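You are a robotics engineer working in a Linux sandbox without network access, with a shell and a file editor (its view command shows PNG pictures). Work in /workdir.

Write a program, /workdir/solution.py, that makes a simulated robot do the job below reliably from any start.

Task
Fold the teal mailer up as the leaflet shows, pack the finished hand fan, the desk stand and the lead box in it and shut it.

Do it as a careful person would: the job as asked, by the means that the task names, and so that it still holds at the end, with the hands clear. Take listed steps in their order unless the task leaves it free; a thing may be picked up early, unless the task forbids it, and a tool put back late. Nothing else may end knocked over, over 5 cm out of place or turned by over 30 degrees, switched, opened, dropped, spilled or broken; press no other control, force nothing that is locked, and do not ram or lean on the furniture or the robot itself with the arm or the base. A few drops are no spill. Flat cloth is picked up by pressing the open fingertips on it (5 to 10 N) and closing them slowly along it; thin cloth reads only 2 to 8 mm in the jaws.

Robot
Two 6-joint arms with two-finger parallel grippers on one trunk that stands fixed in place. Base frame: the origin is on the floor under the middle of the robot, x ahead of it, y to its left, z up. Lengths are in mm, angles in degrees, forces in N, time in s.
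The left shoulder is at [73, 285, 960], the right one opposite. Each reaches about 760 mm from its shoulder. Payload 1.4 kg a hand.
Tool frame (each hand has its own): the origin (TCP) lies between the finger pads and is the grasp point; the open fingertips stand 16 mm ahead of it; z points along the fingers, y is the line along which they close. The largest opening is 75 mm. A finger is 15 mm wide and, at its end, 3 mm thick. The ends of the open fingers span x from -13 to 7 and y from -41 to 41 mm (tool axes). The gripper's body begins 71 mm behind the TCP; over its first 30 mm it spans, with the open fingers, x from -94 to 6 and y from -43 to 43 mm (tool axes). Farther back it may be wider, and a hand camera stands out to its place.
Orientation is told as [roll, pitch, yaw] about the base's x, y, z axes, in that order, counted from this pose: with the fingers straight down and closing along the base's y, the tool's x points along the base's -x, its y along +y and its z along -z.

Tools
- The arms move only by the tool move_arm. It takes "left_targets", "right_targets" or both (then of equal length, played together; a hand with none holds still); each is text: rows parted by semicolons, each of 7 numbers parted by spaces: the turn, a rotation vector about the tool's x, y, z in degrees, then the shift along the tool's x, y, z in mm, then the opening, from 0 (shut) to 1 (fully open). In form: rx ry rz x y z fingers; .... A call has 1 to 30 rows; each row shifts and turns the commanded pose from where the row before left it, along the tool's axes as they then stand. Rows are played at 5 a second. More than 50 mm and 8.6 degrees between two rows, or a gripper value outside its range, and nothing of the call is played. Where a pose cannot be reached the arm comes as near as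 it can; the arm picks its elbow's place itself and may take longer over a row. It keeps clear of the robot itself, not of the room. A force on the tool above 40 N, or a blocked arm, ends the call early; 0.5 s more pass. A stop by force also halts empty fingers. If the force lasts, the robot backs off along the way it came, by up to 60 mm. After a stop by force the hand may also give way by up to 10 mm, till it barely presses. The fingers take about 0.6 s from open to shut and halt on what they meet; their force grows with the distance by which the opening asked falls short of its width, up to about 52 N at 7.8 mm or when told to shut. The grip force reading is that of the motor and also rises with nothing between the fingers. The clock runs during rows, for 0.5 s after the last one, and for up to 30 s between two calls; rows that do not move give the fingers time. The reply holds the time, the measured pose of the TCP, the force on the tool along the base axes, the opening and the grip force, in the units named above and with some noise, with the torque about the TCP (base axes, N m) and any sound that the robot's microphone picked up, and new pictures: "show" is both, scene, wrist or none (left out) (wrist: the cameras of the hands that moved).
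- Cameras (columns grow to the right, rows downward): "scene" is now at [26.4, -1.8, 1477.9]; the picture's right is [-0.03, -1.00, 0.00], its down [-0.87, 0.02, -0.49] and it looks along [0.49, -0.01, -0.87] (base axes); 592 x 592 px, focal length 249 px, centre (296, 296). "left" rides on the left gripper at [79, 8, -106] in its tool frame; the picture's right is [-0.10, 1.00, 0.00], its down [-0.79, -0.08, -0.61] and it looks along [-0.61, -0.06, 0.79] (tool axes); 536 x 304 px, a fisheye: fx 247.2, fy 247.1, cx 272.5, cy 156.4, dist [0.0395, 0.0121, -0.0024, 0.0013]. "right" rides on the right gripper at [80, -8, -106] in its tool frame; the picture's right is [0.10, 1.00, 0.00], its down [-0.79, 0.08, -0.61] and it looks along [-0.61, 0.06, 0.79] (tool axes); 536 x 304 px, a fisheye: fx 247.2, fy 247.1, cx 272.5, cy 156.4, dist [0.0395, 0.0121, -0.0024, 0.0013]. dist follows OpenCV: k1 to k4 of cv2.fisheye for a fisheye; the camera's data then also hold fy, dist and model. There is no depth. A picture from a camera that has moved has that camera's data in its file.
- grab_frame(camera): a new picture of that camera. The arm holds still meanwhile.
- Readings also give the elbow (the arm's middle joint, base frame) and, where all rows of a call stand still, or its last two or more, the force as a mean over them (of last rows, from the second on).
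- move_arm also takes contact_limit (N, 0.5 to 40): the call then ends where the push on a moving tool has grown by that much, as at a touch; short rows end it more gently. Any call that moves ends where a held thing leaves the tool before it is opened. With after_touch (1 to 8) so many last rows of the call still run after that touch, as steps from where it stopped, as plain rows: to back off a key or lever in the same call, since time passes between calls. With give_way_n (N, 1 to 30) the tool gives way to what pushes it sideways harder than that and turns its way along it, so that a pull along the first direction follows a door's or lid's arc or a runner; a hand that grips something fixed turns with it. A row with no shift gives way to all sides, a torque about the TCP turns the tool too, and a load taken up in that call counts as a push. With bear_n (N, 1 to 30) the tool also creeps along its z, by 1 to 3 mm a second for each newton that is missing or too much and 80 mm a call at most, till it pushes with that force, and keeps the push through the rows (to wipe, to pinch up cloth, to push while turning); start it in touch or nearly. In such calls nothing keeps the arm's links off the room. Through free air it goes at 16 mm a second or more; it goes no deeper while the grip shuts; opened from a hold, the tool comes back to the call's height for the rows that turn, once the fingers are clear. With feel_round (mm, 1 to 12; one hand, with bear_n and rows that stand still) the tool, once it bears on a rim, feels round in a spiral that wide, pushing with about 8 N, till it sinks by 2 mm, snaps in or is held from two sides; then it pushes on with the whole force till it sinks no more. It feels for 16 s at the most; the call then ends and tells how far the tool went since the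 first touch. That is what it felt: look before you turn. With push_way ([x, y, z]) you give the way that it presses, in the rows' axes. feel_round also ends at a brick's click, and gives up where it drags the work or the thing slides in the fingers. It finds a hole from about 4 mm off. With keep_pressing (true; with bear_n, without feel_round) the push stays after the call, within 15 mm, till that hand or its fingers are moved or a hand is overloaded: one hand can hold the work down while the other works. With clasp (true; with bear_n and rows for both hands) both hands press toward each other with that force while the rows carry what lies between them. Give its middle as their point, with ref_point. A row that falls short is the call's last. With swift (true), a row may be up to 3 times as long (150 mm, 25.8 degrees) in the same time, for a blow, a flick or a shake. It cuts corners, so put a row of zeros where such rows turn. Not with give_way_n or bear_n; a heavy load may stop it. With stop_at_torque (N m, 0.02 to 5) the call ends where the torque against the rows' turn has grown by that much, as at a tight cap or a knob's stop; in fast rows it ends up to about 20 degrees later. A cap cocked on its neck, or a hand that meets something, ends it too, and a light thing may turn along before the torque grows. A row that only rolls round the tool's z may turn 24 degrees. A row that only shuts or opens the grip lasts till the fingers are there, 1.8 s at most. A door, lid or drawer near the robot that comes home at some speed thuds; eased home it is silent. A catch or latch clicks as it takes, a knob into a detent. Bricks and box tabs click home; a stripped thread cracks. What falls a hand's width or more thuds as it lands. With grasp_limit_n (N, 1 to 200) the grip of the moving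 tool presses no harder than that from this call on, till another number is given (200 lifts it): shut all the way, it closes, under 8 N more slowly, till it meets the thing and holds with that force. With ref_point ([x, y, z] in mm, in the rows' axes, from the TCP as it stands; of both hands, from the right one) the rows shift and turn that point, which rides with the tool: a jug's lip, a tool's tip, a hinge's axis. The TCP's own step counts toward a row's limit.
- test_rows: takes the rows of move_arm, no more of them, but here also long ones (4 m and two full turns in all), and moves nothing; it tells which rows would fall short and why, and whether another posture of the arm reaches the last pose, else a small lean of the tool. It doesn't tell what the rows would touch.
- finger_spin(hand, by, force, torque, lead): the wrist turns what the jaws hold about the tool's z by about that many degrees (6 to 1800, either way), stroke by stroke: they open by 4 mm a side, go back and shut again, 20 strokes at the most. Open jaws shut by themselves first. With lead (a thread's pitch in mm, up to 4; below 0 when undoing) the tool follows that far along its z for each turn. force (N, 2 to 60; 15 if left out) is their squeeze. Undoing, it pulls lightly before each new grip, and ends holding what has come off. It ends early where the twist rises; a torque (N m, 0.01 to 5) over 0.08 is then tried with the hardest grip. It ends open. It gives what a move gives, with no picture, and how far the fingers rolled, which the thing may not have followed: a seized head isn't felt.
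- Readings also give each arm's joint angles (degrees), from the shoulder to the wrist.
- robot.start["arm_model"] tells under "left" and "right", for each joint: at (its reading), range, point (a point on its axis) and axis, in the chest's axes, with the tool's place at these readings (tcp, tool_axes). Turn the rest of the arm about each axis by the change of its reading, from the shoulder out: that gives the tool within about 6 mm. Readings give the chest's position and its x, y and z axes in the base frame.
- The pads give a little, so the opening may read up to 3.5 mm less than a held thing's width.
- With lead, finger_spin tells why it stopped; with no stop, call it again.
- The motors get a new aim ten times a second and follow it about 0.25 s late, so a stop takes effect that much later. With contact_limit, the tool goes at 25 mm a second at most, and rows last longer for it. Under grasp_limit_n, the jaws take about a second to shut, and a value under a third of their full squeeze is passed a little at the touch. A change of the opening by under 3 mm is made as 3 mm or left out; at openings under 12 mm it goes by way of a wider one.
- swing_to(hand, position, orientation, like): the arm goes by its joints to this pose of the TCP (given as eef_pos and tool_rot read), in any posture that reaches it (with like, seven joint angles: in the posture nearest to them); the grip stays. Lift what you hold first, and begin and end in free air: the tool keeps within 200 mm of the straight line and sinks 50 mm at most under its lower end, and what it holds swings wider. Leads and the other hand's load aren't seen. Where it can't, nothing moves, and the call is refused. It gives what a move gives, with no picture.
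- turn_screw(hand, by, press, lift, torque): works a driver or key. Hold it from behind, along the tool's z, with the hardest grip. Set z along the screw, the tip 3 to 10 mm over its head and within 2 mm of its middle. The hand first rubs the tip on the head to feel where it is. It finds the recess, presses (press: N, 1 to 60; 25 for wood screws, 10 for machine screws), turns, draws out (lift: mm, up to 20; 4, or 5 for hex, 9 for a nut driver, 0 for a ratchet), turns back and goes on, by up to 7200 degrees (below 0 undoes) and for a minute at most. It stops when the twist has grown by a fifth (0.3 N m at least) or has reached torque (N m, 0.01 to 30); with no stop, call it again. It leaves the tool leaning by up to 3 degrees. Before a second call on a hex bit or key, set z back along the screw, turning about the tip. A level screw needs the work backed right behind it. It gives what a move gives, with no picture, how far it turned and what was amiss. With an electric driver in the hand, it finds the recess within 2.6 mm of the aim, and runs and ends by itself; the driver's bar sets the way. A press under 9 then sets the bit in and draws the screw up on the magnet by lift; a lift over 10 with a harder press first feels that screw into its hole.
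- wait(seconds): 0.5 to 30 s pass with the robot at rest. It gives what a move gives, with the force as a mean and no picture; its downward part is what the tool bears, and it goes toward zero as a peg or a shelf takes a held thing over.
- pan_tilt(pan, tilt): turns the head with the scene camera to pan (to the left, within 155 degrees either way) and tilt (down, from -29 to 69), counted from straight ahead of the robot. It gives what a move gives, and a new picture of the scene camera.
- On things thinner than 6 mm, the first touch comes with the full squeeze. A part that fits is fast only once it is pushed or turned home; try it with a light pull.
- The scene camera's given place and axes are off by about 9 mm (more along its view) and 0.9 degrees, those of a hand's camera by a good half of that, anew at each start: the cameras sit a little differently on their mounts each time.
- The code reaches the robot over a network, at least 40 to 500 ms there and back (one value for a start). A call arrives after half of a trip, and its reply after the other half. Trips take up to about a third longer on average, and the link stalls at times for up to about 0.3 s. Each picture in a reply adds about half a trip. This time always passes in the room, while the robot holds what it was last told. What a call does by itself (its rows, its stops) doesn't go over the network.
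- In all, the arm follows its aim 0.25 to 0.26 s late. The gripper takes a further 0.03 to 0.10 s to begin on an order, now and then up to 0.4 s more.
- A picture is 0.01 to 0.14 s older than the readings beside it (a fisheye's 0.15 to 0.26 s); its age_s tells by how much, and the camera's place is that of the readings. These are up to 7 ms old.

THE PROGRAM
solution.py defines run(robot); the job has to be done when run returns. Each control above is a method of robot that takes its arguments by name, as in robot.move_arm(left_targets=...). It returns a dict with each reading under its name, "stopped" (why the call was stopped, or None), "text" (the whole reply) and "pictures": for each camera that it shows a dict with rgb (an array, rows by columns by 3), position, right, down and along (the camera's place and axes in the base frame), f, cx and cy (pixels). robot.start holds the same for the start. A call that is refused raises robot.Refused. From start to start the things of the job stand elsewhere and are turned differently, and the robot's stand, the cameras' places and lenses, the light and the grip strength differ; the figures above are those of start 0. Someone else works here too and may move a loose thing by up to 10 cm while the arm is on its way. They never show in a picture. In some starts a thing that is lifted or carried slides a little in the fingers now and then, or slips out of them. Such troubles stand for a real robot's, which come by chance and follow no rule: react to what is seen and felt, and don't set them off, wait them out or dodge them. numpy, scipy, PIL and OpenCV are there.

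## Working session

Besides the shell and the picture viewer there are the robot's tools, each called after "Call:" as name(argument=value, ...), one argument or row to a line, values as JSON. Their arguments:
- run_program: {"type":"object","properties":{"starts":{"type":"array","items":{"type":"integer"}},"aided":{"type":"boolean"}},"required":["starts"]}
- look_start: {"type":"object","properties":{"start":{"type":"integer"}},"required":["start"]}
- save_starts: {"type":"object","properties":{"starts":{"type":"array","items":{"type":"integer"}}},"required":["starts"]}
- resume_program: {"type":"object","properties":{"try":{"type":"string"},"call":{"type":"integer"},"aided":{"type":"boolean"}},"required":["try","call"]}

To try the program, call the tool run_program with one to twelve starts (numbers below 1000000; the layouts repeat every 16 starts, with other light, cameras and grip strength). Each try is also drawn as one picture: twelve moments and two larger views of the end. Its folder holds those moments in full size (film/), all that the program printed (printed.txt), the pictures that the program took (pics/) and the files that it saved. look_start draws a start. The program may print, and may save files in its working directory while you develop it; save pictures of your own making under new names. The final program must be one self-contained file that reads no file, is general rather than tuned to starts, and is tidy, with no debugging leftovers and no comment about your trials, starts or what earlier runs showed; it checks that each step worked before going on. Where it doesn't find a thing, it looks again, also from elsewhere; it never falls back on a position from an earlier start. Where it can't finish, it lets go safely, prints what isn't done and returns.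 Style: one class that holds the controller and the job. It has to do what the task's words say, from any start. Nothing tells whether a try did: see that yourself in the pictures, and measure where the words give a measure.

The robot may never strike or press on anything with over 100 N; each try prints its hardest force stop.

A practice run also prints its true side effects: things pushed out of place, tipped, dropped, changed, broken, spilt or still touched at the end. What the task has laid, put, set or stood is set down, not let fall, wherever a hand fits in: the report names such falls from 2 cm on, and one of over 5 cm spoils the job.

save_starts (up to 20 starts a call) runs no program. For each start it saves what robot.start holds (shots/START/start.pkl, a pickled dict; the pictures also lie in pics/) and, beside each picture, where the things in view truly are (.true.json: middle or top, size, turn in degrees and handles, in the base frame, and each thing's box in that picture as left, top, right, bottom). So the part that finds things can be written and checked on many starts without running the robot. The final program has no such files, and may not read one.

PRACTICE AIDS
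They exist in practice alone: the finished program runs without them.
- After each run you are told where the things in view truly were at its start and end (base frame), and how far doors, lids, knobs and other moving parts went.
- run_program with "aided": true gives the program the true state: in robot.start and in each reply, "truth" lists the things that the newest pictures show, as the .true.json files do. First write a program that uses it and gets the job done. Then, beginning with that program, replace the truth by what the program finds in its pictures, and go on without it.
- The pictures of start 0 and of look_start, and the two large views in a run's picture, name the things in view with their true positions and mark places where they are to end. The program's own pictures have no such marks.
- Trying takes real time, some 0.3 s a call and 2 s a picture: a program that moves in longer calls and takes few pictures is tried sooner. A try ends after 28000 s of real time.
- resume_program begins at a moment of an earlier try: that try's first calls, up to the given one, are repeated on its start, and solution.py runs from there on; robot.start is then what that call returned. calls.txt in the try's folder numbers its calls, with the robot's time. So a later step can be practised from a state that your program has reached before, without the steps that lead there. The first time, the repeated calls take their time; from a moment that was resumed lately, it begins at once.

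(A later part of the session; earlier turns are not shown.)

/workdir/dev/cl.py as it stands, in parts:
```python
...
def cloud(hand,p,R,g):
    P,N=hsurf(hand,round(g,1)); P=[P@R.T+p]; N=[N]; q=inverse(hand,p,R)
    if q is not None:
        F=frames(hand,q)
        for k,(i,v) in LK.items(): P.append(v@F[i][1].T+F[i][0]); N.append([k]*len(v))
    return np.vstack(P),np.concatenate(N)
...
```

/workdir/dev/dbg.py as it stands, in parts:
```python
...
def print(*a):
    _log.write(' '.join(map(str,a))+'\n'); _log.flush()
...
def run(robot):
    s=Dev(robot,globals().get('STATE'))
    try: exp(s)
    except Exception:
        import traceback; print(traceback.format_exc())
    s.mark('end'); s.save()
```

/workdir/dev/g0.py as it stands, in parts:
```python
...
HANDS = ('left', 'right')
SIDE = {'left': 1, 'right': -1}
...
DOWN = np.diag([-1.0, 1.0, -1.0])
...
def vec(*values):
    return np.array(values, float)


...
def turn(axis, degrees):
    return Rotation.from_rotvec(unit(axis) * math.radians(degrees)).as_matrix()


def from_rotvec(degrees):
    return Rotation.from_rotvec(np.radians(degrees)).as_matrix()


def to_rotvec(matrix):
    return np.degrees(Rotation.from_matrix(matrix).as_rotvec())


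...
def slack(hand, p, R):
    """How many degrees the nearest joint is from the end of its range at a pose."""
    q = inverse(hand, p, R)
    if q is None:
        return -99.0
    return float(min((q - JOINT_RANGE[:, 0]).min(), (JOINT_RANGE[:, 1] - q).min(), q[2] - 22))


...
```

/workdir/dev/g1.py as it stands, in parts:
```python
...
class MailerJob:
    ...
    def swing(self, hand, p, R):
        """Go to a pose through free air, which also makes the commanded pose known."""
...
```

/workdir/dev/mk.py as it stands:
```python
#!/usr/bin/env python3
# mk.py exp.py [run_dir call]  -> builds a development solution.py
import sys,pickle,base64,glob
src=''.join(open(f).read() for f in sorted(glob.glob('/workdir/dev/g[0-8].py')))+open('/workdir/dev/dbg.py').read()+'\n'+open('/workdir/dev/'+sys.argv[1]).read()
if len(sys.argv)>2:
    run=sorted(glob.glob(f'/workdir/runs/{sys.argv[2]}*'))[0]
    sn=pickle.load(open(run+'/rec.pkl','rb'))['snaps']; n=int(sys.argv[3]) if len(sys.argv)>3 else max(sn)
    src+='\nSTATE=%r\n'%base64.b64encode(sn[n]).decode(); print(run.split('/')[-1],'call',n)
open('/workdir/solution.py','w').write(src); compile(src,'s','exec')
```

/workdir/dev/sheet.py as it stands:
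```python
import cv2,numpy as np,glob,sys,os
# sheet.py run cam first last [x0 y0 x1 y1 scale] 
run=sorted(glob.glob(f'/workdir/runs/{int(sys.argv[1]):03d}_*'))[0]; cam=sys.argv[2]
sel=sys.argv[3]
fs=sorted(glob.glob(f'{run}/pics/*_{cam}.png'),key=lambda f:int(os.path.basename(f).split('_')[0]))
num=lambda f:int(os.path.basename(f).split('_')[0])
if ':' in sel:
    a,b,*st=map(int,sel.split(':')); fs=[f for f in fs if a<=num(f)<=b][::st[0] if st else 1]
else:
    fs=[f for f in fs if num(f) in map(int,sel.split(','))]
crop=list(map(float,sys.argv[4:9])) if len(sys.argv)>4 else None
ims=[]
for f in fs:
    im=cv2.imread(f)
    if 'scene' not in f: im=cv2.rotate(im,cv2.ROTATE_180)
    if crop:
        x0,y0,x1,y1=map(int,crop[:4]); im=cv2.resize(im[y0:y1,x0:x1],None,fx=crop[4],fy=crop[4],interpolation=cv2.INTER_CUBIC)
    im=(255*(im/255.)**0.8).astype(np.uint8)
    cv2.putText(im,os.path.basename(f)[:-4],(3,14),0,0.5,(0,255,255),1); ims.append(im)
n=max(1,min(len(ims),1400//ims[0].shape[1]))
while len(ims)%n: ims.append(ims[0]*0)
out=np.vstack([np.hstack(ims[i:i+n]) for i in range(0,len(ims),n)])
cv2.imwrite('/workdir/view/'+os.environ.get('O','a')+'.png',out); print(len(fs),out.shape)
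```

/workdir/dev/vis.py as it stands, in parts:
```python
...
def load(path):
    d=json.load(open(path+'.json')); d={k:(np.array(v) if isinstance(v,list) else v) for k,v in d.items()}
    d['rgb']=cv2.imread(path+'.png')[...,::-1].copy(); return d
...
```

```bash
cd /workdir; cat runs/013_start4/log.txt | cut -c1-220; python3 dev/sheet.py 13 scene 5:999 130 130 460 420 0.84
```

```text
calibrated 10 1.21 3.47 [328.4  34.8 740. ] -4.936799349781899
tie [ 4.4 -8.2  0. ] -0.9367993497818929
== MARK cal call 23 t 36.6
  # 25 move_arm TEXT None ["left hand out of reach, approached as far as the arm can: row 22 (row 22: the arm would meet the robot's body; short by 9.0 mm and 0.0 degrees)"]
  # 26 move_arm TEXT None ["left hand out of reach, approached as far as the arm can: row 17 (row 17: the arm would meet the robot's body; short by 10.0 mm and 2.0 degrees)", 'the left wrist leant on something, up to 4 N
[32 55s] edge: r [  93.4 -151.9    4.5] e=[ 1.4 18.1  4.5] r=2.9 F=[-1.6 -2.7  0.5] o=75.1 | box 321 59 741 -2 0 
[34 59s] raised: r [  95.1 -117.8   62.2] e=[ 3.1 12.6  5.6] r=3.0 F=[-2.1 -1.9 -0.7] o=75.1 | box 321 61 741 -1 0 
[37 65s] ear: r [  94.2 -197.8    2.3] e=[-7.8 -2.8 -5.7] r=2.6 F=[0.5 0.5 0.4] o=0.0 | box 321 61 741 -1 0 
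== MARK bw-ear call 37 t 64.6
[42 69s] under: r [  94.9 -117.5   16. ] e=[-3.1  6.5  8. ] r=2.3 F=[-2.  -0.3  1.4] o=0.0 | box 321 61 741 -1 0 
[44 71s] bw 30: r [ 95.1 -99.7  28.3] e=[-4.3  4.3  8.1] r=2.4 F=[-0.4 -0.7 -1. ] o=0.0 | box 321 61 741 -1 0 
[46 72s] bw 60: r [ 71.4 -87.   40.2] e=[-13.9   5.    4.8] r=4.1 F=[-1.2  0.1 -0.6] o=0.0 | box 321 61 741 -1 0 
[48 74s] bw 90: r [ 34.7 -89.8  45.1] e=[-30.8   2.2  -0.4] r=7.9 F=[ 1.6  0.1 -2. ] o=0.0 | box 321 61 741 -1 0 
[50 76s] bw 120: r [  1.7 -97.4  34.8] e=[-39.6  -5.4  -9.1] r=8.7 F=[ 1.9 -0.2 -2.2] o=0.0 | box 321 61 741 -1 0 
[52 77s] bw 143: r [ -11.7 -105.7   15.1] e=[-38.3 -13.7 -16.5] r=8.4 F=[ 1.6 -0.1 -1.8] o=0.0 | box 321 61 741 -1 0 
[55 84s] pressed: r [ -22.4 -113.9    7.7] e=[-49.  -21.9 -23.9] r=10.6 F=[4.  0.  5.7] o=0.0 | box 321 61 741 -1 0 
  # 58 move_arm TEXT None ["left hand out of reach, approached as far as the arm can: row 1 (row 1: the arm would meet the robot's body; short by 7.0 mm and 2.0 degrees)"]
[59 92s] back wall: r [ -63.  -268.9  131.6] e=[-3.   1.1  1.6] r=1.3 F=[ 1.3 -0.9  0.4] o=0.0 | box 322 60 741 -1 0 
== MARK bw call 59 t 91.8
  # 62 move_arm TEXT stopped in row 11 (left hand): the force on the tool passed its limit at 46 N (the readings are from after the stop); the commanded pose is now the measured one ['stopped in row 11 (left hand): the f
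Traceback (most recent call last):
  File "solution.py", line 619, in run
    try: exp(s)
         ~~~^^^
  File "solution.py", line 628, in exp
    s.raise_front_wall('right'); s.truebox(); s.mark('fw')
    ~~~~~~~~~~~~~~~~~~^^^^^^^^^
  File "solution.py", line 553, in raise_front_wall
    self.hold(OTHER[hand], (28, 70), (24, 20, 90))
    ~~~~~~~~~^^^^^^^^^^^^^^^^^^^^^^^^^^^^^^^^^^^^^
  File "solution.py", line 497, in hold
    self.go(hand, ((x, y, 3), lean, 0, (0, 0, -4)), ((x, y, 3), lean, 0, (0, 0, -force)), step=8)
    ~~~~~~~^^^^^^^^^^^^^^^^^^^^^^^^^^^^^^^^^^^^^^^^^^^^^^^^^^^^^^^^^^^^^^^^^^^^^^^^^^^^^^^^^^^^^^
  File "solution.py", line 491, in go
    return self.move(**{hand: [self.way(hand, *point) for point in points]}, **options)
           ~~~~~~~~~^^^^^^^^^^^^^^^^^^^^^^^^^^^^^^^^^^^^^^^^^^^^^^^^^^^^^^^^^^^^^^^^^^^
  File "solution.py", line 237, in move
    reply = self.play(aims, **options, **({'show': show} if show and last else {}))
  File "solution.py", line 269, in play
    reply = self.call('move_arm', **{h + '_targets': '; '.join(texts[h][first:first + 30]) for h in aims},
  File "solution.py", line 591, in call
    if r.get('stopped') and 'force' in r['stopped'] and not getattr(s,'tough',0): raise RuntimeError('force stop')
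                                                                                  ^^^^^^^^^^^^^^^^^^^^^^^^^^^^^^^^
RuntimeError: force stop

== MARK end call 62 t 100.7
11 (732, 1385, 3)
```

View /workdir/view/a.png

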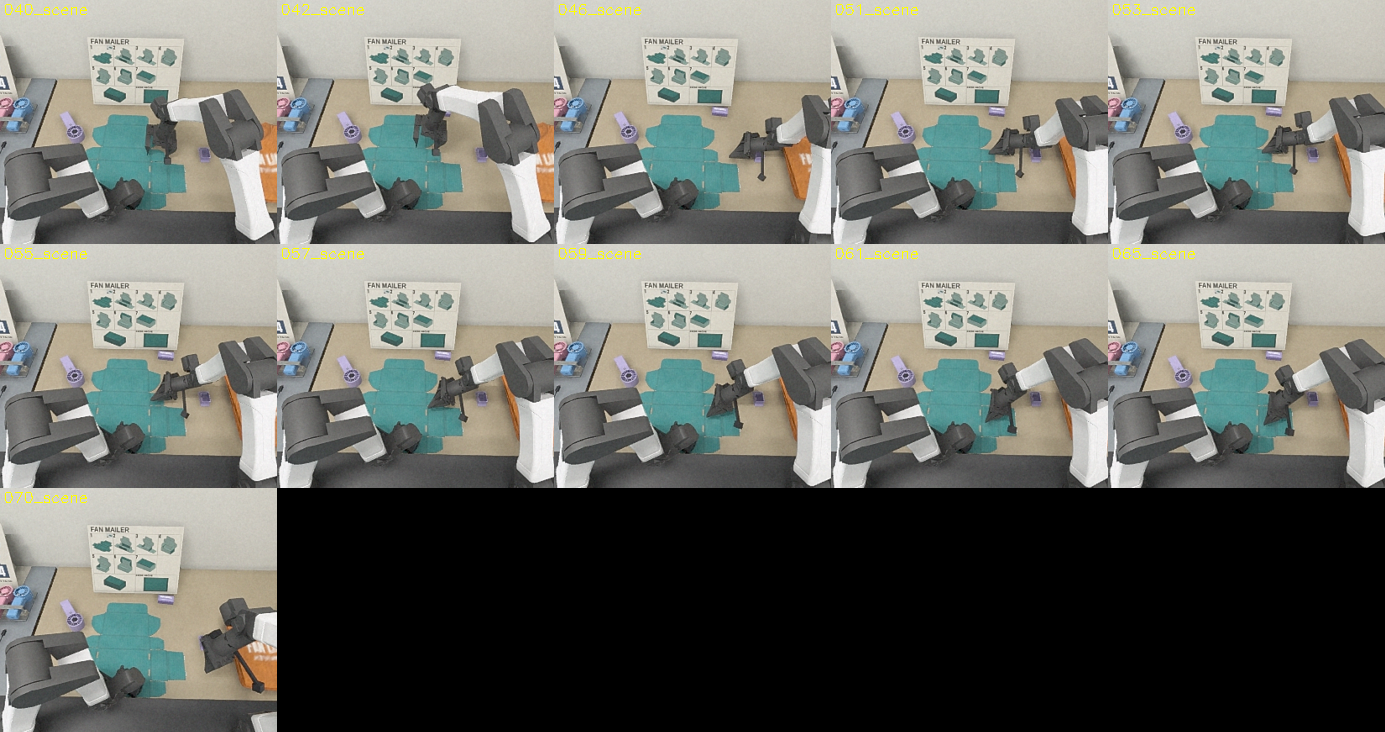

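```bash
cd /workdir && python3 - <<'EOF'
s=open('/workdir/dev/dbg.py').read()
s=s.replace("if r.get('stopped') and 'force' in r['stopped'] and not getattr(s,'tough',0): raise RuntimeError('force stop')","if (r.get('stopped') and 'force' in r['stopped'] or 'out of reach' in r['text']) and not getattr(s,'tough',0): raise RuntimeError('stop')")
s=s.replace("import traceback; print(traceback.format_exc())","import traceback; print(''.join(l for l in traceback.format_exc().splitlines(1) if not l.lstrip().startswith(('~','^','File')))[-700:])")
open('/workdir/dev/dbg.py','w').write(s)
EOF
cat > dev/e11.py <<'EOF'
def exp(s):
    s.tough=1
    for h in HANDS: s.swing(h,vec(240,(330 if h=='left' else 600)*SIDE[h],960),DOWN)
    rng=np.random.default_rng(0); out=[]; p0,R0=s.command['left']
    while len(out)<70:
        o=(rng.uniform(-5,55),rng.uniform(-5,50),rng.uniform(-40,120)); R=from_rotvec(vec(-o[0],-o[1],0))@turn(Z,-o[2])@DOWN
        p=vec(420,rng.uniform(-120,200),rng.uniform(755,900))
        if slack('left',p,R)<5 or slack('left',p-vec(160,0,0),R)<3: continue
        rows=[np.r_[to_rotvec(R0.T@R),R0.T@(p-p0),0]]+[np.r_[0,0,0,R.T@vec(-12,0,0),0]]*26
        r=s.robot.test_rows(left_targets='; '.join(' '.join(f'{v:.3f}' for v in row) for row in rows))
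        out.append((p,R,o,r['text']))
    pickle.dump(out,open('probe.pkl','wb')); print(out[0][3]); print(out[1][3])
EOF
python3 dev/mk.py e11.py
```

```text
(no output)
```

Call:
run_program(
  starts=[4],
  aided=true,
)

```text
start 4: the program ran to its end; ended at 12 s after 72 calls; force stops 0; side effects: none; picture: runs/014_start4/film.png
truly, at the start (base frame, mm): teal mailer middle [324.0, 43.0, 741.0], turned -94.0 degrees; finished hand fan middle [546.0, 307.0, 762.0], turned 34.0 degrees; teal mailer inside top [328.0, 43.0, 743.0], turned -94.0 degrees; desk stand middle [421.0, -282.0, 753.0], turned 1.0 degrees; lead box middle [651.0, -131.0, 751.0], turned -96.0 degrees; teal mailer right wall top middle [312.0, -138.0, 741.0], turned to 0.0 degrees (shut 90.0, open 0.0); teal mailer right outer wall middle [315.0, -102.0, 741.0], turned to 0.0 degrees (shut 90.0, open 0.0); teal mailer right inner wall middle [310.0, -173.0, 741.0], turned to 0.0 degrees (shut 90.0, open 0.0); teal mailer right front ear middle [220.0, -89.0, 741.0], turned to -0.0 degrees (shut 90.0, open 0.0); teal mailer right back ear middle [410.0, -101.0, 741.0], turned to 0.0 degrees (shut 90.0, open 0.0); teal mailer left outer wall middle [333.0, 189.0, 741.0], turned to 0.0 degrees (shut 90.0, open 0.0); teal mailer left front ear middle [238.0, 188.0, 741.0], turned to -0.0 degrees (shut 90.0, open 0.0); teal mailer front wall middle [228.0, 50.0, 741.0], turned to 0.0 degrees (shut 90.0, open 0.0); teal mailer left wall top middle [335.0, 225.0, 741.0], turned to 0.0 degrees (shut 90.0, open 0.0); teal mailer left back ear middle [428.0, 176.0, 741.0], turned to 0.0 degrees (shut 90.0, open 0.0); teal mailer back wall middle [420.0, 37.0, 741.0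], turned to -0.0 degrees (shut 90.0, open 0.0)
truly, at the end (base frame, mm): teal mailer middle [324.0, 43.0, 741.0], turned -94.0 degrees; finished hand fan middle [546.0, 307.0, 762.0], turned 34.0 degrees; teal mailer inside top [328.0, 43.0, 743.0], turned -94.0 degrees; desk stand middle [421.0, -282.0, 753.0], turned 1.0 degrees; lead box middle [651.0, -131.0, 751.0], turned -96.0 degrees; teal mailer left inner wall middle [338.0, 260.0, 741.0], turned to 0.0 degrees (shut 90.0, open 0.0); teal mailer left wall top middle [335.0, 225.0, 741.0], turned to 0.0 degrees (shut 90.0, open 0.0); teal mailer left front ear middle [238.0, 188.0, 741.0], turned to -0.0 degrees (shut 90.0, open 0.0); folded orange t-shirt middle [410.0, -524.0, 769.0], turned -89.0 degrees; folded orange t-shirt middle [416.0, -532.0, 749.0], turned -91.0 degrees; teal mailer left outer wall middle [333.0, 189.0, 741.0], turned to 0.0 degrees (shut 90.0, open 0.0); teal mailer left back ear middle [428.0, 176.0, 741.0], turned to 0.0 degrees (shut 90.0, open 0.0); teal mailer front wall middle [228.0, 50.0, 741.0], turned to 0.0 degrees (shut 90.0, open 0.0); black charging lead middle [329.0, 613.0, 742.0]; narrow black plug middle [451.0, 588.0, 745.0], turned -90.0 degrees; teal mailer left lid wing middle [524.0, 157.0, 741.0], turned to 0.0 degrees (shut 90.0, open 0.0)
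truly, parts that move: teal mailer right wall top turns from 90 (shut) to 0 (open) degrees: 0 at the start, 0 to 0 on the way, 0 at the end; teal mailer right outer wall turns from 90 (shut) to 0 (open) degrees: 0 at the start, 0 to 0 on the way, 0 at the end; teal mailer right inner wall turns from 90 (shut) to 0 (open) degrees: 0 at the start, 0 to 0 on the way, 0 at the end; teal mailer right front ear turns from 90 (shut) to 0 (open) degrees: -0 at the start, -0 to -0 on the way, -0 at the end; teal mailer right back ear turns from 90 (shut) to 0 (open) degrees: 0 at the start, 0 to 0 on the way, 0 at the end; teal mailer left outer wall turns from 90 (shut) to 0 (open) degrees: 0 at the start, 0 to 0 on the way, 0 at the end; teal mailer left front ear turns from 90 (shut) to 0 (open) degrees: -0 at the start, -0 to -0 on the way, -0 at the end; teal mailer front wall turns from 90 (shut) to 0 (open) degrees: 0 at the start, 0 to 0 on the way, 0 at the end
```

```bash
cd /workdir; cat runs/014_start4/log.txt | cut -c1-900
```

```text
left hand would fall short: row 21, 22, 23, 24, 25, 26, 27 (row 21: the arm would meet the robot's body; short by 13.0 mm and 0.0 degrees; no clear posture reaches the last pose from here)
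left hand would fall short: row 25, 26, 27 (row 25: the arm would meet the robot's body; short by 11.0 mm and 0.0 degrees; no clear posture reaches the last pose from here; it does with the tool turned by [10.0, 10.0, -6.0] degrees about the base axes)
== MARK end call 2 t 3.1
```

```bash
cd /workdir && cat > /tmp/b1.py <<'EOF'
exec(open('/workdir/dev/cl.py').read())
import re
D=[]
for p,R,o,t in pickle.load(open('/workdir/runs/014_start4/probe.pkl','rb')):
    m=re.search(r"\(row (\d+): the arm would meet the robot's body; short by ([\d.]+)",t)
    if not m: continue
    q=p-vec(12*(int(m[1])-1)-min(float(m[2]),12)*.7,0,0); P,N=cloud('left',q,R,0); D.append((q,R,o,P,N))
print(len(D))
from scipy.optimize import minimize
def d(x,P):
    b=np.hypot(np.maximum(P[:,0]-x[0],0),np.maximum(np.abs(P[:,2]-x[1])-x[2],0))
    return np.minimum(b,np.hypot(P[:,0],P[:,1])-x[4]+x[3])
f=lambda x:np.mean([abs(d(x,P).min()-x[3]) for *_,P,N in D])
best=min((minimize(f,x0,method='Nelder-Mead',options=dict(maxfev=250)) for x0 in ([110,930,40,20,60],[90,900,60,30,60])),key=lambda r:r.fun); x=best.x; print(x,best.fun)
for q,R,o,P,N in D[:40]:
    k=d(x,P).argmin(); print(q.round(),np.round(o),'w',(q-166.3*R[:,2]-44*R[:,0]).round(),N[k],P[k].round(),round(d(x,P)[k]))
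EOF
python3 /tmp/b1.py
```

```text
66
[ 357.  1155.4   64.8    0.     5.6] 0.08977514526650096
[ 188. -115.  873.] [ 33.  10. -33.] w [ 199.   -2. 1002.] l4 [ 147.   33. 1092.] 0
[140.  54. 891.] [50. 28. 77.] w [  71.  150. 1016.] m5 [  60.  124. 1096.] 0
[ 200. -109.  861.] [44. -5. 97.] w [ 209.  -25. 1011.] m5 [ 222.  -83. 1094.] 0
[294. -24. 816.] [ 6. 42. 47.] w [203. -40. 961.] fore [ 110.  110. 1166.] 0
[208.  87. 844.] [-3.  2. 67.] w [ 220.   37. 1008.] l4 [ 186.   29. 1110.] 0
[283.  99. 849.] [ 18.  50. 117.] w [140. 105. 945.] fore [  64.  216. 1180.] 0
[200. 111. 831.] [ 36.  16. -18.] w [197. 223. 962.] fore [  43.  277. 1181.] 0
[268. 179. 807.] [ 14.  22. 102.] w [196. 175. 963.] fore [  66.  257. 1188.] 0
[234. -12. 812.] [29. 13. 55.] w [221.  39. 976.] fore [ 107.  171. 1185.] 0
[128. -93. 876.] [48.  7. 60.] w [ 129.    7. 1016.] m5 [ 125.  -27. 1093.] 0
[ 236. -101.  804.] [ 42.   8. 100.] w [205. -22. 953.] fore [ 109.  123. 1164.] 0
[244. -46. 763.] [ 4. 20. 87.] w [189. -79. 922.] fore [ 112.   61. 1132.] 0
[199.  66. 798.] [ 19.   6. -25.] w [222. 139. 952.] fore [ 107.  214. 1186.] 0
[260.  -3. 770.] [ 35.   6. 111.] w [227.  59. 927.] fore [ 127.  154. 1164.] 0
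[260. 131. 815.] [40. 22. 45.] w [227. 217. 961.] fore [  78.  260. 1185.] 0
[243. -83. 861.] [ 39.  34. 109.] w [137. -20. 981.] fore [  67.  152. 1181.] 0
[200. 165. 874.] [ 52.   3. 116.] w [ 172.  272. 1006.] l4 [ 116.  252. 1095.] 0
[233. 176. 794.] [24.  8. 88.] w [211. 202. 962.] fore [  73.  258. 1189.] 0
[ 212. -107.  861.] [ 27.  19. 109.] w [ 142.  -70. 1014.] m5 [ 157. -137. 1091.] 0
[ 200. -115.  865.] [32. -3. 75.] w [ 222.  -63. 1028.] m5 [ 237. -128. 1093.] 0
[278.  60. 793.] [ 16.  19. 115.] w [206.  65. 949.] fore [ 107.  172. 1179.] 0
[320. -80. 797.] [10. 44. -4.] w [237. -50. 945.] fore [ 132.   95. 1150.] 0
[256.  59. 797.] [30. 25. 90.] w [183. 102. 947.] fore [  86.  204. 1180.] 0
[258. -73. 814.] [28. 28. 96.] w [175. -37. 960.] fore [  92.  120. 1168.] 0
[125.  13. 875.] [50. -3. 92.] w [ 131.  111. 1016.] m5 [ 132.   74. 1093.] 0
[212.  89. 795.] [ -4.  15. -27.] w [206.  96. 966.] fore [ 103.  192. 1189.] 0
[232. 192. 867.] [18. 19. 38.] w [ 211.  218. 1036.] m5 [ 259.  179. 1094.] 0
[224. 162. 829.] [14. 10. 98.] w [189. 158. 997.] l4 [ 136.  167. 1091.] 0
[128. -62. 883.] [16. 50. 11.] w [  30.  -25. 1019.] l4 [  -0.    0. 1059.] -5
[188.  94. 859.] [ 47.   9. -17.] w [209. 226. 967.] fore [  48.  275. 1184.] 0
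[236.  60. 839.] [  5.  17. 106.] w [177.  32. 998.] l4 [ 133.   50. 1095.] 0
[209. 193. 841.] [29. -5. 84.] w [ 228.  236. 1006.] l4 [ 192.  214. 1105.] 0
[210. -58. 839.] [14.  5. 68.] w [ 211.  -56. 1011.] l4 [ 165.  -32. 1105.] 0
[224.  40. 863.] [ 31.  48. -28.] w [137. 142. 971.] fore [  39.  280. 1182.] 0
[282. 112. 768.] [  6.  16. -30.] w [272. 151. 935.] fore [ 154.  200. 1175.] 0
[235. 172. 866.] [19. 43. 36.] w [ 147.  200. 1011.] m5 [ 167.  158. 1092.] 0
[186. -97. 881.] [ 50.   2. -28.] w [220.  44. 973.] fore [ 105.  176. 1182.] 0
[292.  96. 801.] [ 33.  22. -14.] w [273. 197. 938.] fore [ 145.  228. 1177.] 0
[268. 133. 768.] [38. 20. 41.] w [242. 213. 918.] fore [ 144.  229. 1169.] 0
[234.  34. 873.] [ 6. 48. 88.] w [110.   6. 989.] l4 [  74.   21. 1091.] 0
```

```bash
cd /workdir && python3 - <<'EOF'
s=open('/tmp/b1.py').read()
s=s[:s.index('def d(x,P)')]+'''
def d(x,P):
    e=np.c_[P[:,0]-x[0],np.abs(P[:,2]-(x[1]+x[2])/2)-(x[1]-x[2])/2,np.abs(P[:,1])-x[3]]
    return np.linalg.norm(np.maximum(e,0),axis=1)+np.minimum(e.max(1),0)
D=[(q,R,o,P[k],N[k]) for q,R,o,P,N in D for k in [np.nonzero(P[:,0]<260)[0][::2]] if len(k)]
f=lambda x:np.mean([abs(d(x,P).min()-10) for *_,P,N in D])
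best=min((minimize(f,x0,method='Nelder-Mead',options=dict(maxfev=300)) for x0 in ([130,960,860,330],[150,980,780,250],[100,1000,900,400])),key=lambda r:r.fun); x=best.x; print(x,best.fun)
for q,R,o,P,N in D[:66:2]:
    k=d(x,P).argmin(); print(q.round(),np.round(o),'w',(q-166.3*R[:,2]-44*R[:,0]).round(),N[k],P[k].round(),round(d(x,P)[k]))
'''
exec(s)
EOF
```

```text
66
[244.  856.6 876.6 183.6] 0.24505070579434216
[ 188. -115.  873.] [ 33.  10. -33.] w [ 199.   -2. 1002.] f- [ 202. -113.  866.] 10
[ 200. -109.  861.] [44. -5. 97.] w [ 209.  -25. 1011.] f- [ 191. -109.  867.] 10
[208.  87. 844.] [-3.  2. 67.] w [ 220.   37. 1008.] f+ [232.  65. 867.] 10
[200. 111. 831.] [ 36.  16. -18.] w [197. 223. 962.] f- [232. 131. 867.] 10
[234. -12. 812.] [29. 13. 55.] w [221.  39. 976.] f-root [228.   7. 867.] 10
[ 236. -101.  804.] [ 42.   8. 100.] w [205. -22. 953.] f-root [ 192. -112.  867.] 10
[199.  66. 798.] [ 19.   6. -25.] w [222. 139. 952.] plate [176. 122. 867.] 10
[260. 131. 815.] [40. 22. 45.] w [227. 217. 961.] f-root [227. 147. 866.] 10
[200. 165. 874.] [ 52.   3. 116.] w [ 172.  272. 1006.] f+ [206. 155. 867.] 10
[ 212. -107.  861.] [ 27.  19. 109.] w [ 142.  -70. 1014.] f- [211. -98. 867.] 10
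[278.  60. 793.] [ 16.  19. 115.] w [206.  65. 949.] f+root [223. -11. 867.] 10
[256.  59. 797.] [30. 25. 90.] w [183. 102. 947.] plate [199.  76. 867.] 10
[125.  13. 875.] [50. -3. 92.] w [ 131.  111. 1016.] f+ [125.  14. 867.] 10
[232. 192. 867.] [18. 19. 38.] w [ 211.  218. 1036.] f- [241. 179. 867.] 10
[128. -62. 883.] [16. 50. 11.] w [  30.  -25. 1019.] f+ [136. -65. 867.] 11
[236.  60. 839.] [  5.  17. 106.] w [177.  32. 998.] f- [207.  26. 867.] 10
[210. -58. 839.] [14.  5. 68.] w [ 211.  -56. 1011.] f+ [226. -55. 867.] 10
[282. 112. 768.] [  6.  16. -30.] w [272. 151. 935.] rod [188. 102. 867.] 10
[186. -97. 881.] [ 50.   2. -28.] w [220.  44. 973.] f+root [234. -26. 867.] 10
[268. 133. 768.] [38. 20. 41.] w [242. 213. 918.] plate [239. 140. 866.] 10
[200. -99. 876.] [ 31.  31. 106.] w [ 102.  -55. 1011.] f- [ 201. -110.  867.] 10
[198. 107. 869.] [ 20.  43. -26.] w [ 118.  182. 1001.] f- [213. 108. 867.] 10
[304.  10. 755.] [ 20.  25. -22.] w [274.  84. 908.] rod [251.  58. 858.] 20
[235.  63. 769.] [37. 11. 83.] w [208. 128. 925.] f-root [211.  17. 867.] 10
[200.  99. 874.] [ 30.   2. 109.] w [ 181.  146. 1039.] f- [196. 102. 867.] 10
[116. -59. 880.] [ 3. 35.  5.] w [  57.  -55. 1042.] f+ [124. -60. 866.] 10
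[224.  -4. 803.] [15.  5. 68.] w [227.  -1. 975.] f- [220. -43. 867.] 10
[268. -49. 836.] [48. 38. 49.] w [191.  50. 954.] plate [232.  12. 867.] 10
[222. 103. 775.] [50.  3. 54.] w [238. 209. 909.] f-root [232.  98. 867.] 10
[254. -38. 766.] [44. 27. 36.] w [213.  61. 900.] motor [240.  59. 867.] 10
[176. 120. 848.] [22. 17. -3.] w [ 171.  186. 1007.] f+ [173. 145. 867.] 10
[208. 144. 854.] [44. 17. 35.] w [198. 244. 993.] f+ [202. 182. 867.] 10
[ 320. -118.  802.] [  7.  47. -25.] w [228. -80. 942.] rod [ 217. -103.  867.] 10
```

```bash
cd /workdir && python3 - <<'EOF'
s=open('/tmp/b1.py').read()
s=s[:s.index('def d(x,P)')]+'''
def d(x,P):
    e=np.c_[P[:,0]-x[0],np.maximum(P[:,2]-x[1],x[1]-x[2]-P[:,2])]
    return np.minimum(np.linalg.norm(np.maximum(e,0),axis=1)+np.minimum(e.max(1),0),np.hypot(P[:,0],P[:,1])-30)
D=[(q,R,o,P[k],N[k]) for q,R,o,P,N in D for k in [np.nonzero(P[:,0]<260)[0][::2]] if len(k)]
f=lambda x:np.mean([abs(d(x,P).min()-10) for *_,P,N in D])
best=sorted((f((a,b,c)),a,b,c) for a in range(140,200,10) for b in range(840,910,10) for c in (20,50,300)); print(best[:4])
x=best[0][1:]
for q,R,o,P,N in D[:66:2]:
    k=d(x,P).argmin(); print(q.round(),np.round(o),N[k],P[k].round(),round(d(x,P)[k]))
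'''
exec(s)
EOF
```

```text
66
[(np.float64(9.386077499506968), 170, 860, 20), (np.float64(9.806521282551019), 170, 870, 20), (np.float64(10.050079612586932), 170, 860, 50), (np.float64(10.078096688041093), 180, 860, 20)]
[ 188. -115.  873.] [ 33.  10. -33.] f+ [ 180. -117.  867.] 12
[ 200. -109.  861.] [44. -5. 97.] f- [190. -92. 865.] 21
[208.  87. 844.] [-3.  2. 67.] f- [191.  88. 866.] 21
[200. 111. 831.] [ 36.  16. -18.] plate [166. 182. 858.] -2
[234. -12. 812.] [29. 13. 55.] cam [159.  99. 851.] -9
[ 236. -101.  804.] [ 42.   8. 100.] plate [178. -86. 864.] 9
[199.  66. 798.] [ 19.   6. -25.] plate [168. 124. 854.] -2
[260. 131. 815.] [40. 22. 45.] cam [165. 244. 846.] -5
[200. 165. 874.] [ 52.   3. 116.] f- [191. 171. 874.] 26
[ 212. -107.  861.] [ 27.  19. 109.] f- [ 188. -118.  874.] 23
[278.  60. 793.] [ 16.  19. 115.] plate [174.  14. 863.] 5
[256.  59. 797.] [30. 25. 90.] plate [178.  69. 860.] 8
[125.  13. 875.] [50. -3. 92.] f+ [124.   5. 860.] 0
[232. 192. 867.] [18. 19. 38.] f- [208. 193. 887.] 47
[128. -62. 883.] [16. 50. 11.] l4 [  -1.   -1. 1122.] -29
[236.  60. 839.] [  5.  17. 106.] f-root [179.  -4. 871.] 14
[210. -58. 839.] [14.  5. 68.] f- [186. -48. 868.] 18
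[282. 112. 768.] [  6.  16. -30.] cam [158.  93. 853.] -7
[186. -97. 881.] [ 50.   2. -28.] f+ [ 178. -107.  873.] 15
[268. 133. 768.] [38. 20. 41.] cam [169. 243. 815.] 25
[200. -99. 876.] [ 31.  31. 106.] f- [182. -82. 879.] 23
[198. 107. 869.] [ 20.  43. -26.] f+ [177. 119. 870.] 12
[304.  10. 755.] [ 20.  25. -22.] cam [173.  11. 837.] 5
[235.  63. 769.] [37. 11. 83.] plate [178.  95. 840.] 8
[200.  99. 874.] [ 30.   2. 109.] f- [193.  89. 869.] 25
[116. -59. 880.] [ 3. 35.  5.] cam [ -4. -27. 926.] -3
[224.  -4. 803.] [15.  5. 68.] plate [177.   2. 866.] 9
[268. -49. 836.] [48. 38. 49.] cam [178.  57. 830.] 13
[222. 103. 775.] [50.  3. 54.] plate [179. 149. 838.] 10
[254. -38. 766.] [44. 27. 36.] plate [187.  -9. 826.] 22
[176. 120. 848.] [22. 17. -3.] f+ [164. 135. 854.] -6
[208. 144. 854.] [44. 17. 35.] cam [127. 259. 857.] -3
[ 320. -118.  802.] [  7.  47. -25.] cam [ 172. -144.  838.] 2
```

```bash
cd /workdir && ls dev && wc -l dev/*.py && cat dev/g0.py
```

```text
base.py
cl.py
ctl.py
dbg.py
e1.py
e10.py
e11.py
e2.py
e3.py
e4.py
e5.py
e6.py
e7.py
e8.py
e9.py
fit0.py
fit1.py
fitk.py
fitk2.py
fits.pkl
g0.py
g1.py
g2.py
geo.py
kin.py
layouts.pkl
mk.py
mk.sh
plan.py
sheet.py
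sim.py
summ.py
t.py
t_ik.py
tips.py
vis.py
   49 dev/base.py
   43 dev/cl.py
   84 dev/ctl.py
   53 dev/dbg.py
   24 dev/e1.py
    5 dev/e10.py
   12 dev/e11.py
   13 dev/e2.py
   15 dev/e3.py
   27 dev/e4.py
   25 dev/e5.py
   15 dev/e6.py
   23 dev/e7.py
   22 dev/e8.py
   20 dev/e9.py
   78 dev/fit0.py
   37 dev/fit1.py
   21 dev/fitk.py
   14 dev/fitk2.py
  144 dev/g0.py
  332 dev/g1.py
   93 dev/g2.py
   16 dev/geo.py
   23 dev/kin.py
    9 dev/mk.py
   36 dev/plan.py
   23 dev/sheet.py
  104 dev/sim.py
   12 dev/summ.py
   14 dev/t.py
   10 dev/t_ik.py
   17 dev/tips.py
   23 dev/vis.py
 1436 total
"""Fold the teal mailer, pack the fan, the desk stand and the lead box in it, and shut it.

Lengths are in mm and angles in degrees.  The box frame has its origin on the table under the
middle of the mailer's floor, x toward the lid, y to the left and z up.
"""
import math

import cv2
import numpy as np
from scipy.ndimage import map_coordinates
from scipy.spatial.transform import Rotation

HANDS = ('left', 'right')
SIDE = {'left': 1, 'right': -1}
OTHER = {'left': 'right', 'right': 'left'}
X, Y, Z = np.eye(3)
TIP, OUTER_TIP = (0, 0, 16), (0, 37.5, 16)                   # spots of the left tool
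DOWN = np.diag([-1.0, 1.0, -1.0])
TABLE = 740.0
CARD = 3.0

JOINT_RANGE = np.array([[-148, 173], [-88, 118], [2, 175], [-88, 88], [2, 178], [-118, 118]], float)
STIFFNESS = np.radians([75, 75, 75, 14, 12, 10])            # N m per degree
FRICTION = np.array([0.25, 1.05, 0.8, 1.3, 0.6, 0.55])      # degrees that a moving joint trails

# One half of the flat blank's outline, from the thumb notch round to the middle of the tuck flap.
OUTLINE = [(-128.3, 10), (-128.3, 109.8), (-125.8, 109.8), (-125.8, 144), (-112, 170), (-70, 170),
           (-65.5, 170), (-65.5, 179.5), (-61.5, 179.5), (-59, 249), (59, 249), (61.5, 179.5),
           (65.5, 179.5), (65.5, 170), (70, 170), (112, 170), (125.8, 144), (125.8, 109.8),
           (129, 109.8), (129, 101.7), (133, 101.7), (137.5, 116), (147, 131), (165, 147.5),
           (185, 158), (228, 158), (249, 101.7), (253.7, 101.7), (253.7, 98), (297, 98), (308, 93),
           (312, 83), (312, 0)]
BLANK = np.array(OUTLINE + [(x, -y) for x, y in OUTLINE[-2::-1]], float)


def vec(*values):
    return np.array(values, float)


def unit(v):
    return np.asarray(v, float) / np.linalg.norm(v)


def turn(axis, degrees):
    return Rotation.from_rotvec(unit(axis) * math.radians(degrees)).as_matrix()


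def from_rotvec(degrees):
    return Rotation.from_rotvec(np.radians(degrees)).as_matrix()


def to_rotvec(matrix):
    return np.degrees(Rotation.from_matrix(matrix).as_rotvec())


def sind(degrees):
    return math.sin(math.radians(degrees))


def cosd(degrees):
    return math.cos(math.radians(degrees))


def forward(hand, q):
    """The TCP's place and axes at these six joint angles, and the Jacobian there (m, rad)."""
    s = SIDE[hand]
    points = np.array([[60, 0, 960], [80, 0, 960], [80, 0, 1224], [325, 0, 1284], [399, 0, 1284],
                       [399, 0, 1284]], float) + 300 * s * Y
    axes = np.array([-s * Z, Y, Y, Y, s * Z, -s * X])
    turns = from_rotvec(axes * (q - vec(0, 0, 90, 0, 90, 0))[:, None])
    R, p = np.eye(3), np.zeros(3)
    for i in range(6):
        shift = points[i] - turns[i] @ points[i]
        points[i], axes[i] = R @ points[i] + p, R @ axes[i]
        p, R = R @ shift + p, R @ turns[i]
    p = R @ vec(565.3, 300 * s, 1240) + p
    return p, R @ np.column_stack([-Z, Y, X]), np.vstack([np.cross(axes, p - points).T / 1000, axes.T])


def inverse(hand, p, R):
    """The six joint angles for a pose of the TCP, or None where it is out of reach."""
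    s = SIDE[hand]
    wrist = p - 166.3 * R[:, 2] - 44 * R[:, 0] - vec(60, 300 * s, 960)
    yaw = math.atan2(wrist[1], wrist[0])
    ahead, across = vec(math.cos(yaw), math.sin(yaw), 0), vec(-math.sin(yaw), math.cos(yaw), 0)
    pitch = math.atan2(-R[2, 2], R[:, 2] @ ahead)
    link = ahead * math.cos(pitch) - Z * math.sin(pitch)
    reach, height = (wrist - 74 * link) @ ahead - 20, (wrist - 74 * link)[2]
    upper, fore, span = 264.0, math.hypot(245, 60), math.hypot(reach, height)
    if not upper - fore < span < upper + fore:
        return None
    lift = math.atan2(height, reach) + math.acos((upper ** 2 + span ** 2 - fore ** 2) / (2 * upper * span))
    slope = math.atan2(height - upper * math.sin(lift), reach - upper * math.cos(lift)) - math.atan2(60, 245)
    level = np.cross(across, link)
    roll = math.atan2(R[:, 0] @ np.cross(R[:, 2], level), R[:, 0] @ level)
    swing = math.asin(np.clip(R[:, 2] @ across, -1, 1))
    bend = (pitch + slope + math.pi) % (2 * math.pi) - math.pi
    return np.degrees([-s * yaw, math.pi / 2 - lift, lift - slope, bend, math.pi / 2 + s * swing, -s * roll])


def slack(hand, p, R):
    """How many degrees the nearest joint is from the end of its range at a pose."""
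    q = inverse(hand, p, R)
    if q is None:
        return -99.0
    return float(min((q - JOINT_RANGE[:, 0]).min(), (JOINT_RANGE[:, 1] - q).min(), q[2] - 22))


def project(picture, place, axes, points):
    """Pixels of points for a camera at this place, with these axes (right, down, along)."""
    d = (points - place) @ axes
    if 'dist' not in picture:
        return d[..., :2] / np.maximum(d[..., 2:], 1.0) * picture['f'] + vec(picture['cx'], picture['cy'])
    r = np.hypot(d[..., 0], d[..., 1]) + 1e-9
    t = np.arctan2(r, d[..., 2])
    bent = t * np.polyval([*picture['dist'][::-1], 1], np.minimum(t, 1.5) ** 2)
    return d[..., :2] * (bent / r)[..., None] * vec(picture['f'], picture['fy']) + vec(picture['cx'], picture['cy'])


def sample(image, pixels):
    return map_coordinates(image, [pixels[..., 1] - 0.5, pixels[..., 0] - 0.5], order=1, cval=np.nan)


def colours(picture):
    """How teal, how bright and how blue each pixel is."""
    r, g, b = np.moveaxis(cv2.GaussianBlur(picture['rgb'].astype(np.float32), (0, 0), 0.7), -1, 0)
    return (g - r) / (g + r + 20), (r + g + b) / 3, (b - g) / (b + g + 20)


def camera_axes(picture):
    u, _, v = np.linalg.svd(np.column_stack([picture['right'], picture['down'], picture['along']]))
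    return u @ v


def along_polygon(corners, spacing):
    """Points along a polygon's longer sides, and the sides' directions there."""
    points, ways = [], []
    for a, b in zip(corners[:-1], corners[1:]):
        count = int(np.linalg.norm(b - a) / spacing - 0.4)
        points += [a + (b - a) * (i + 0.5) / count for i in range(count)]
        ways += [unit(b - a)] * max(count, 0)
    return np.array(points), np.array(ways)
```

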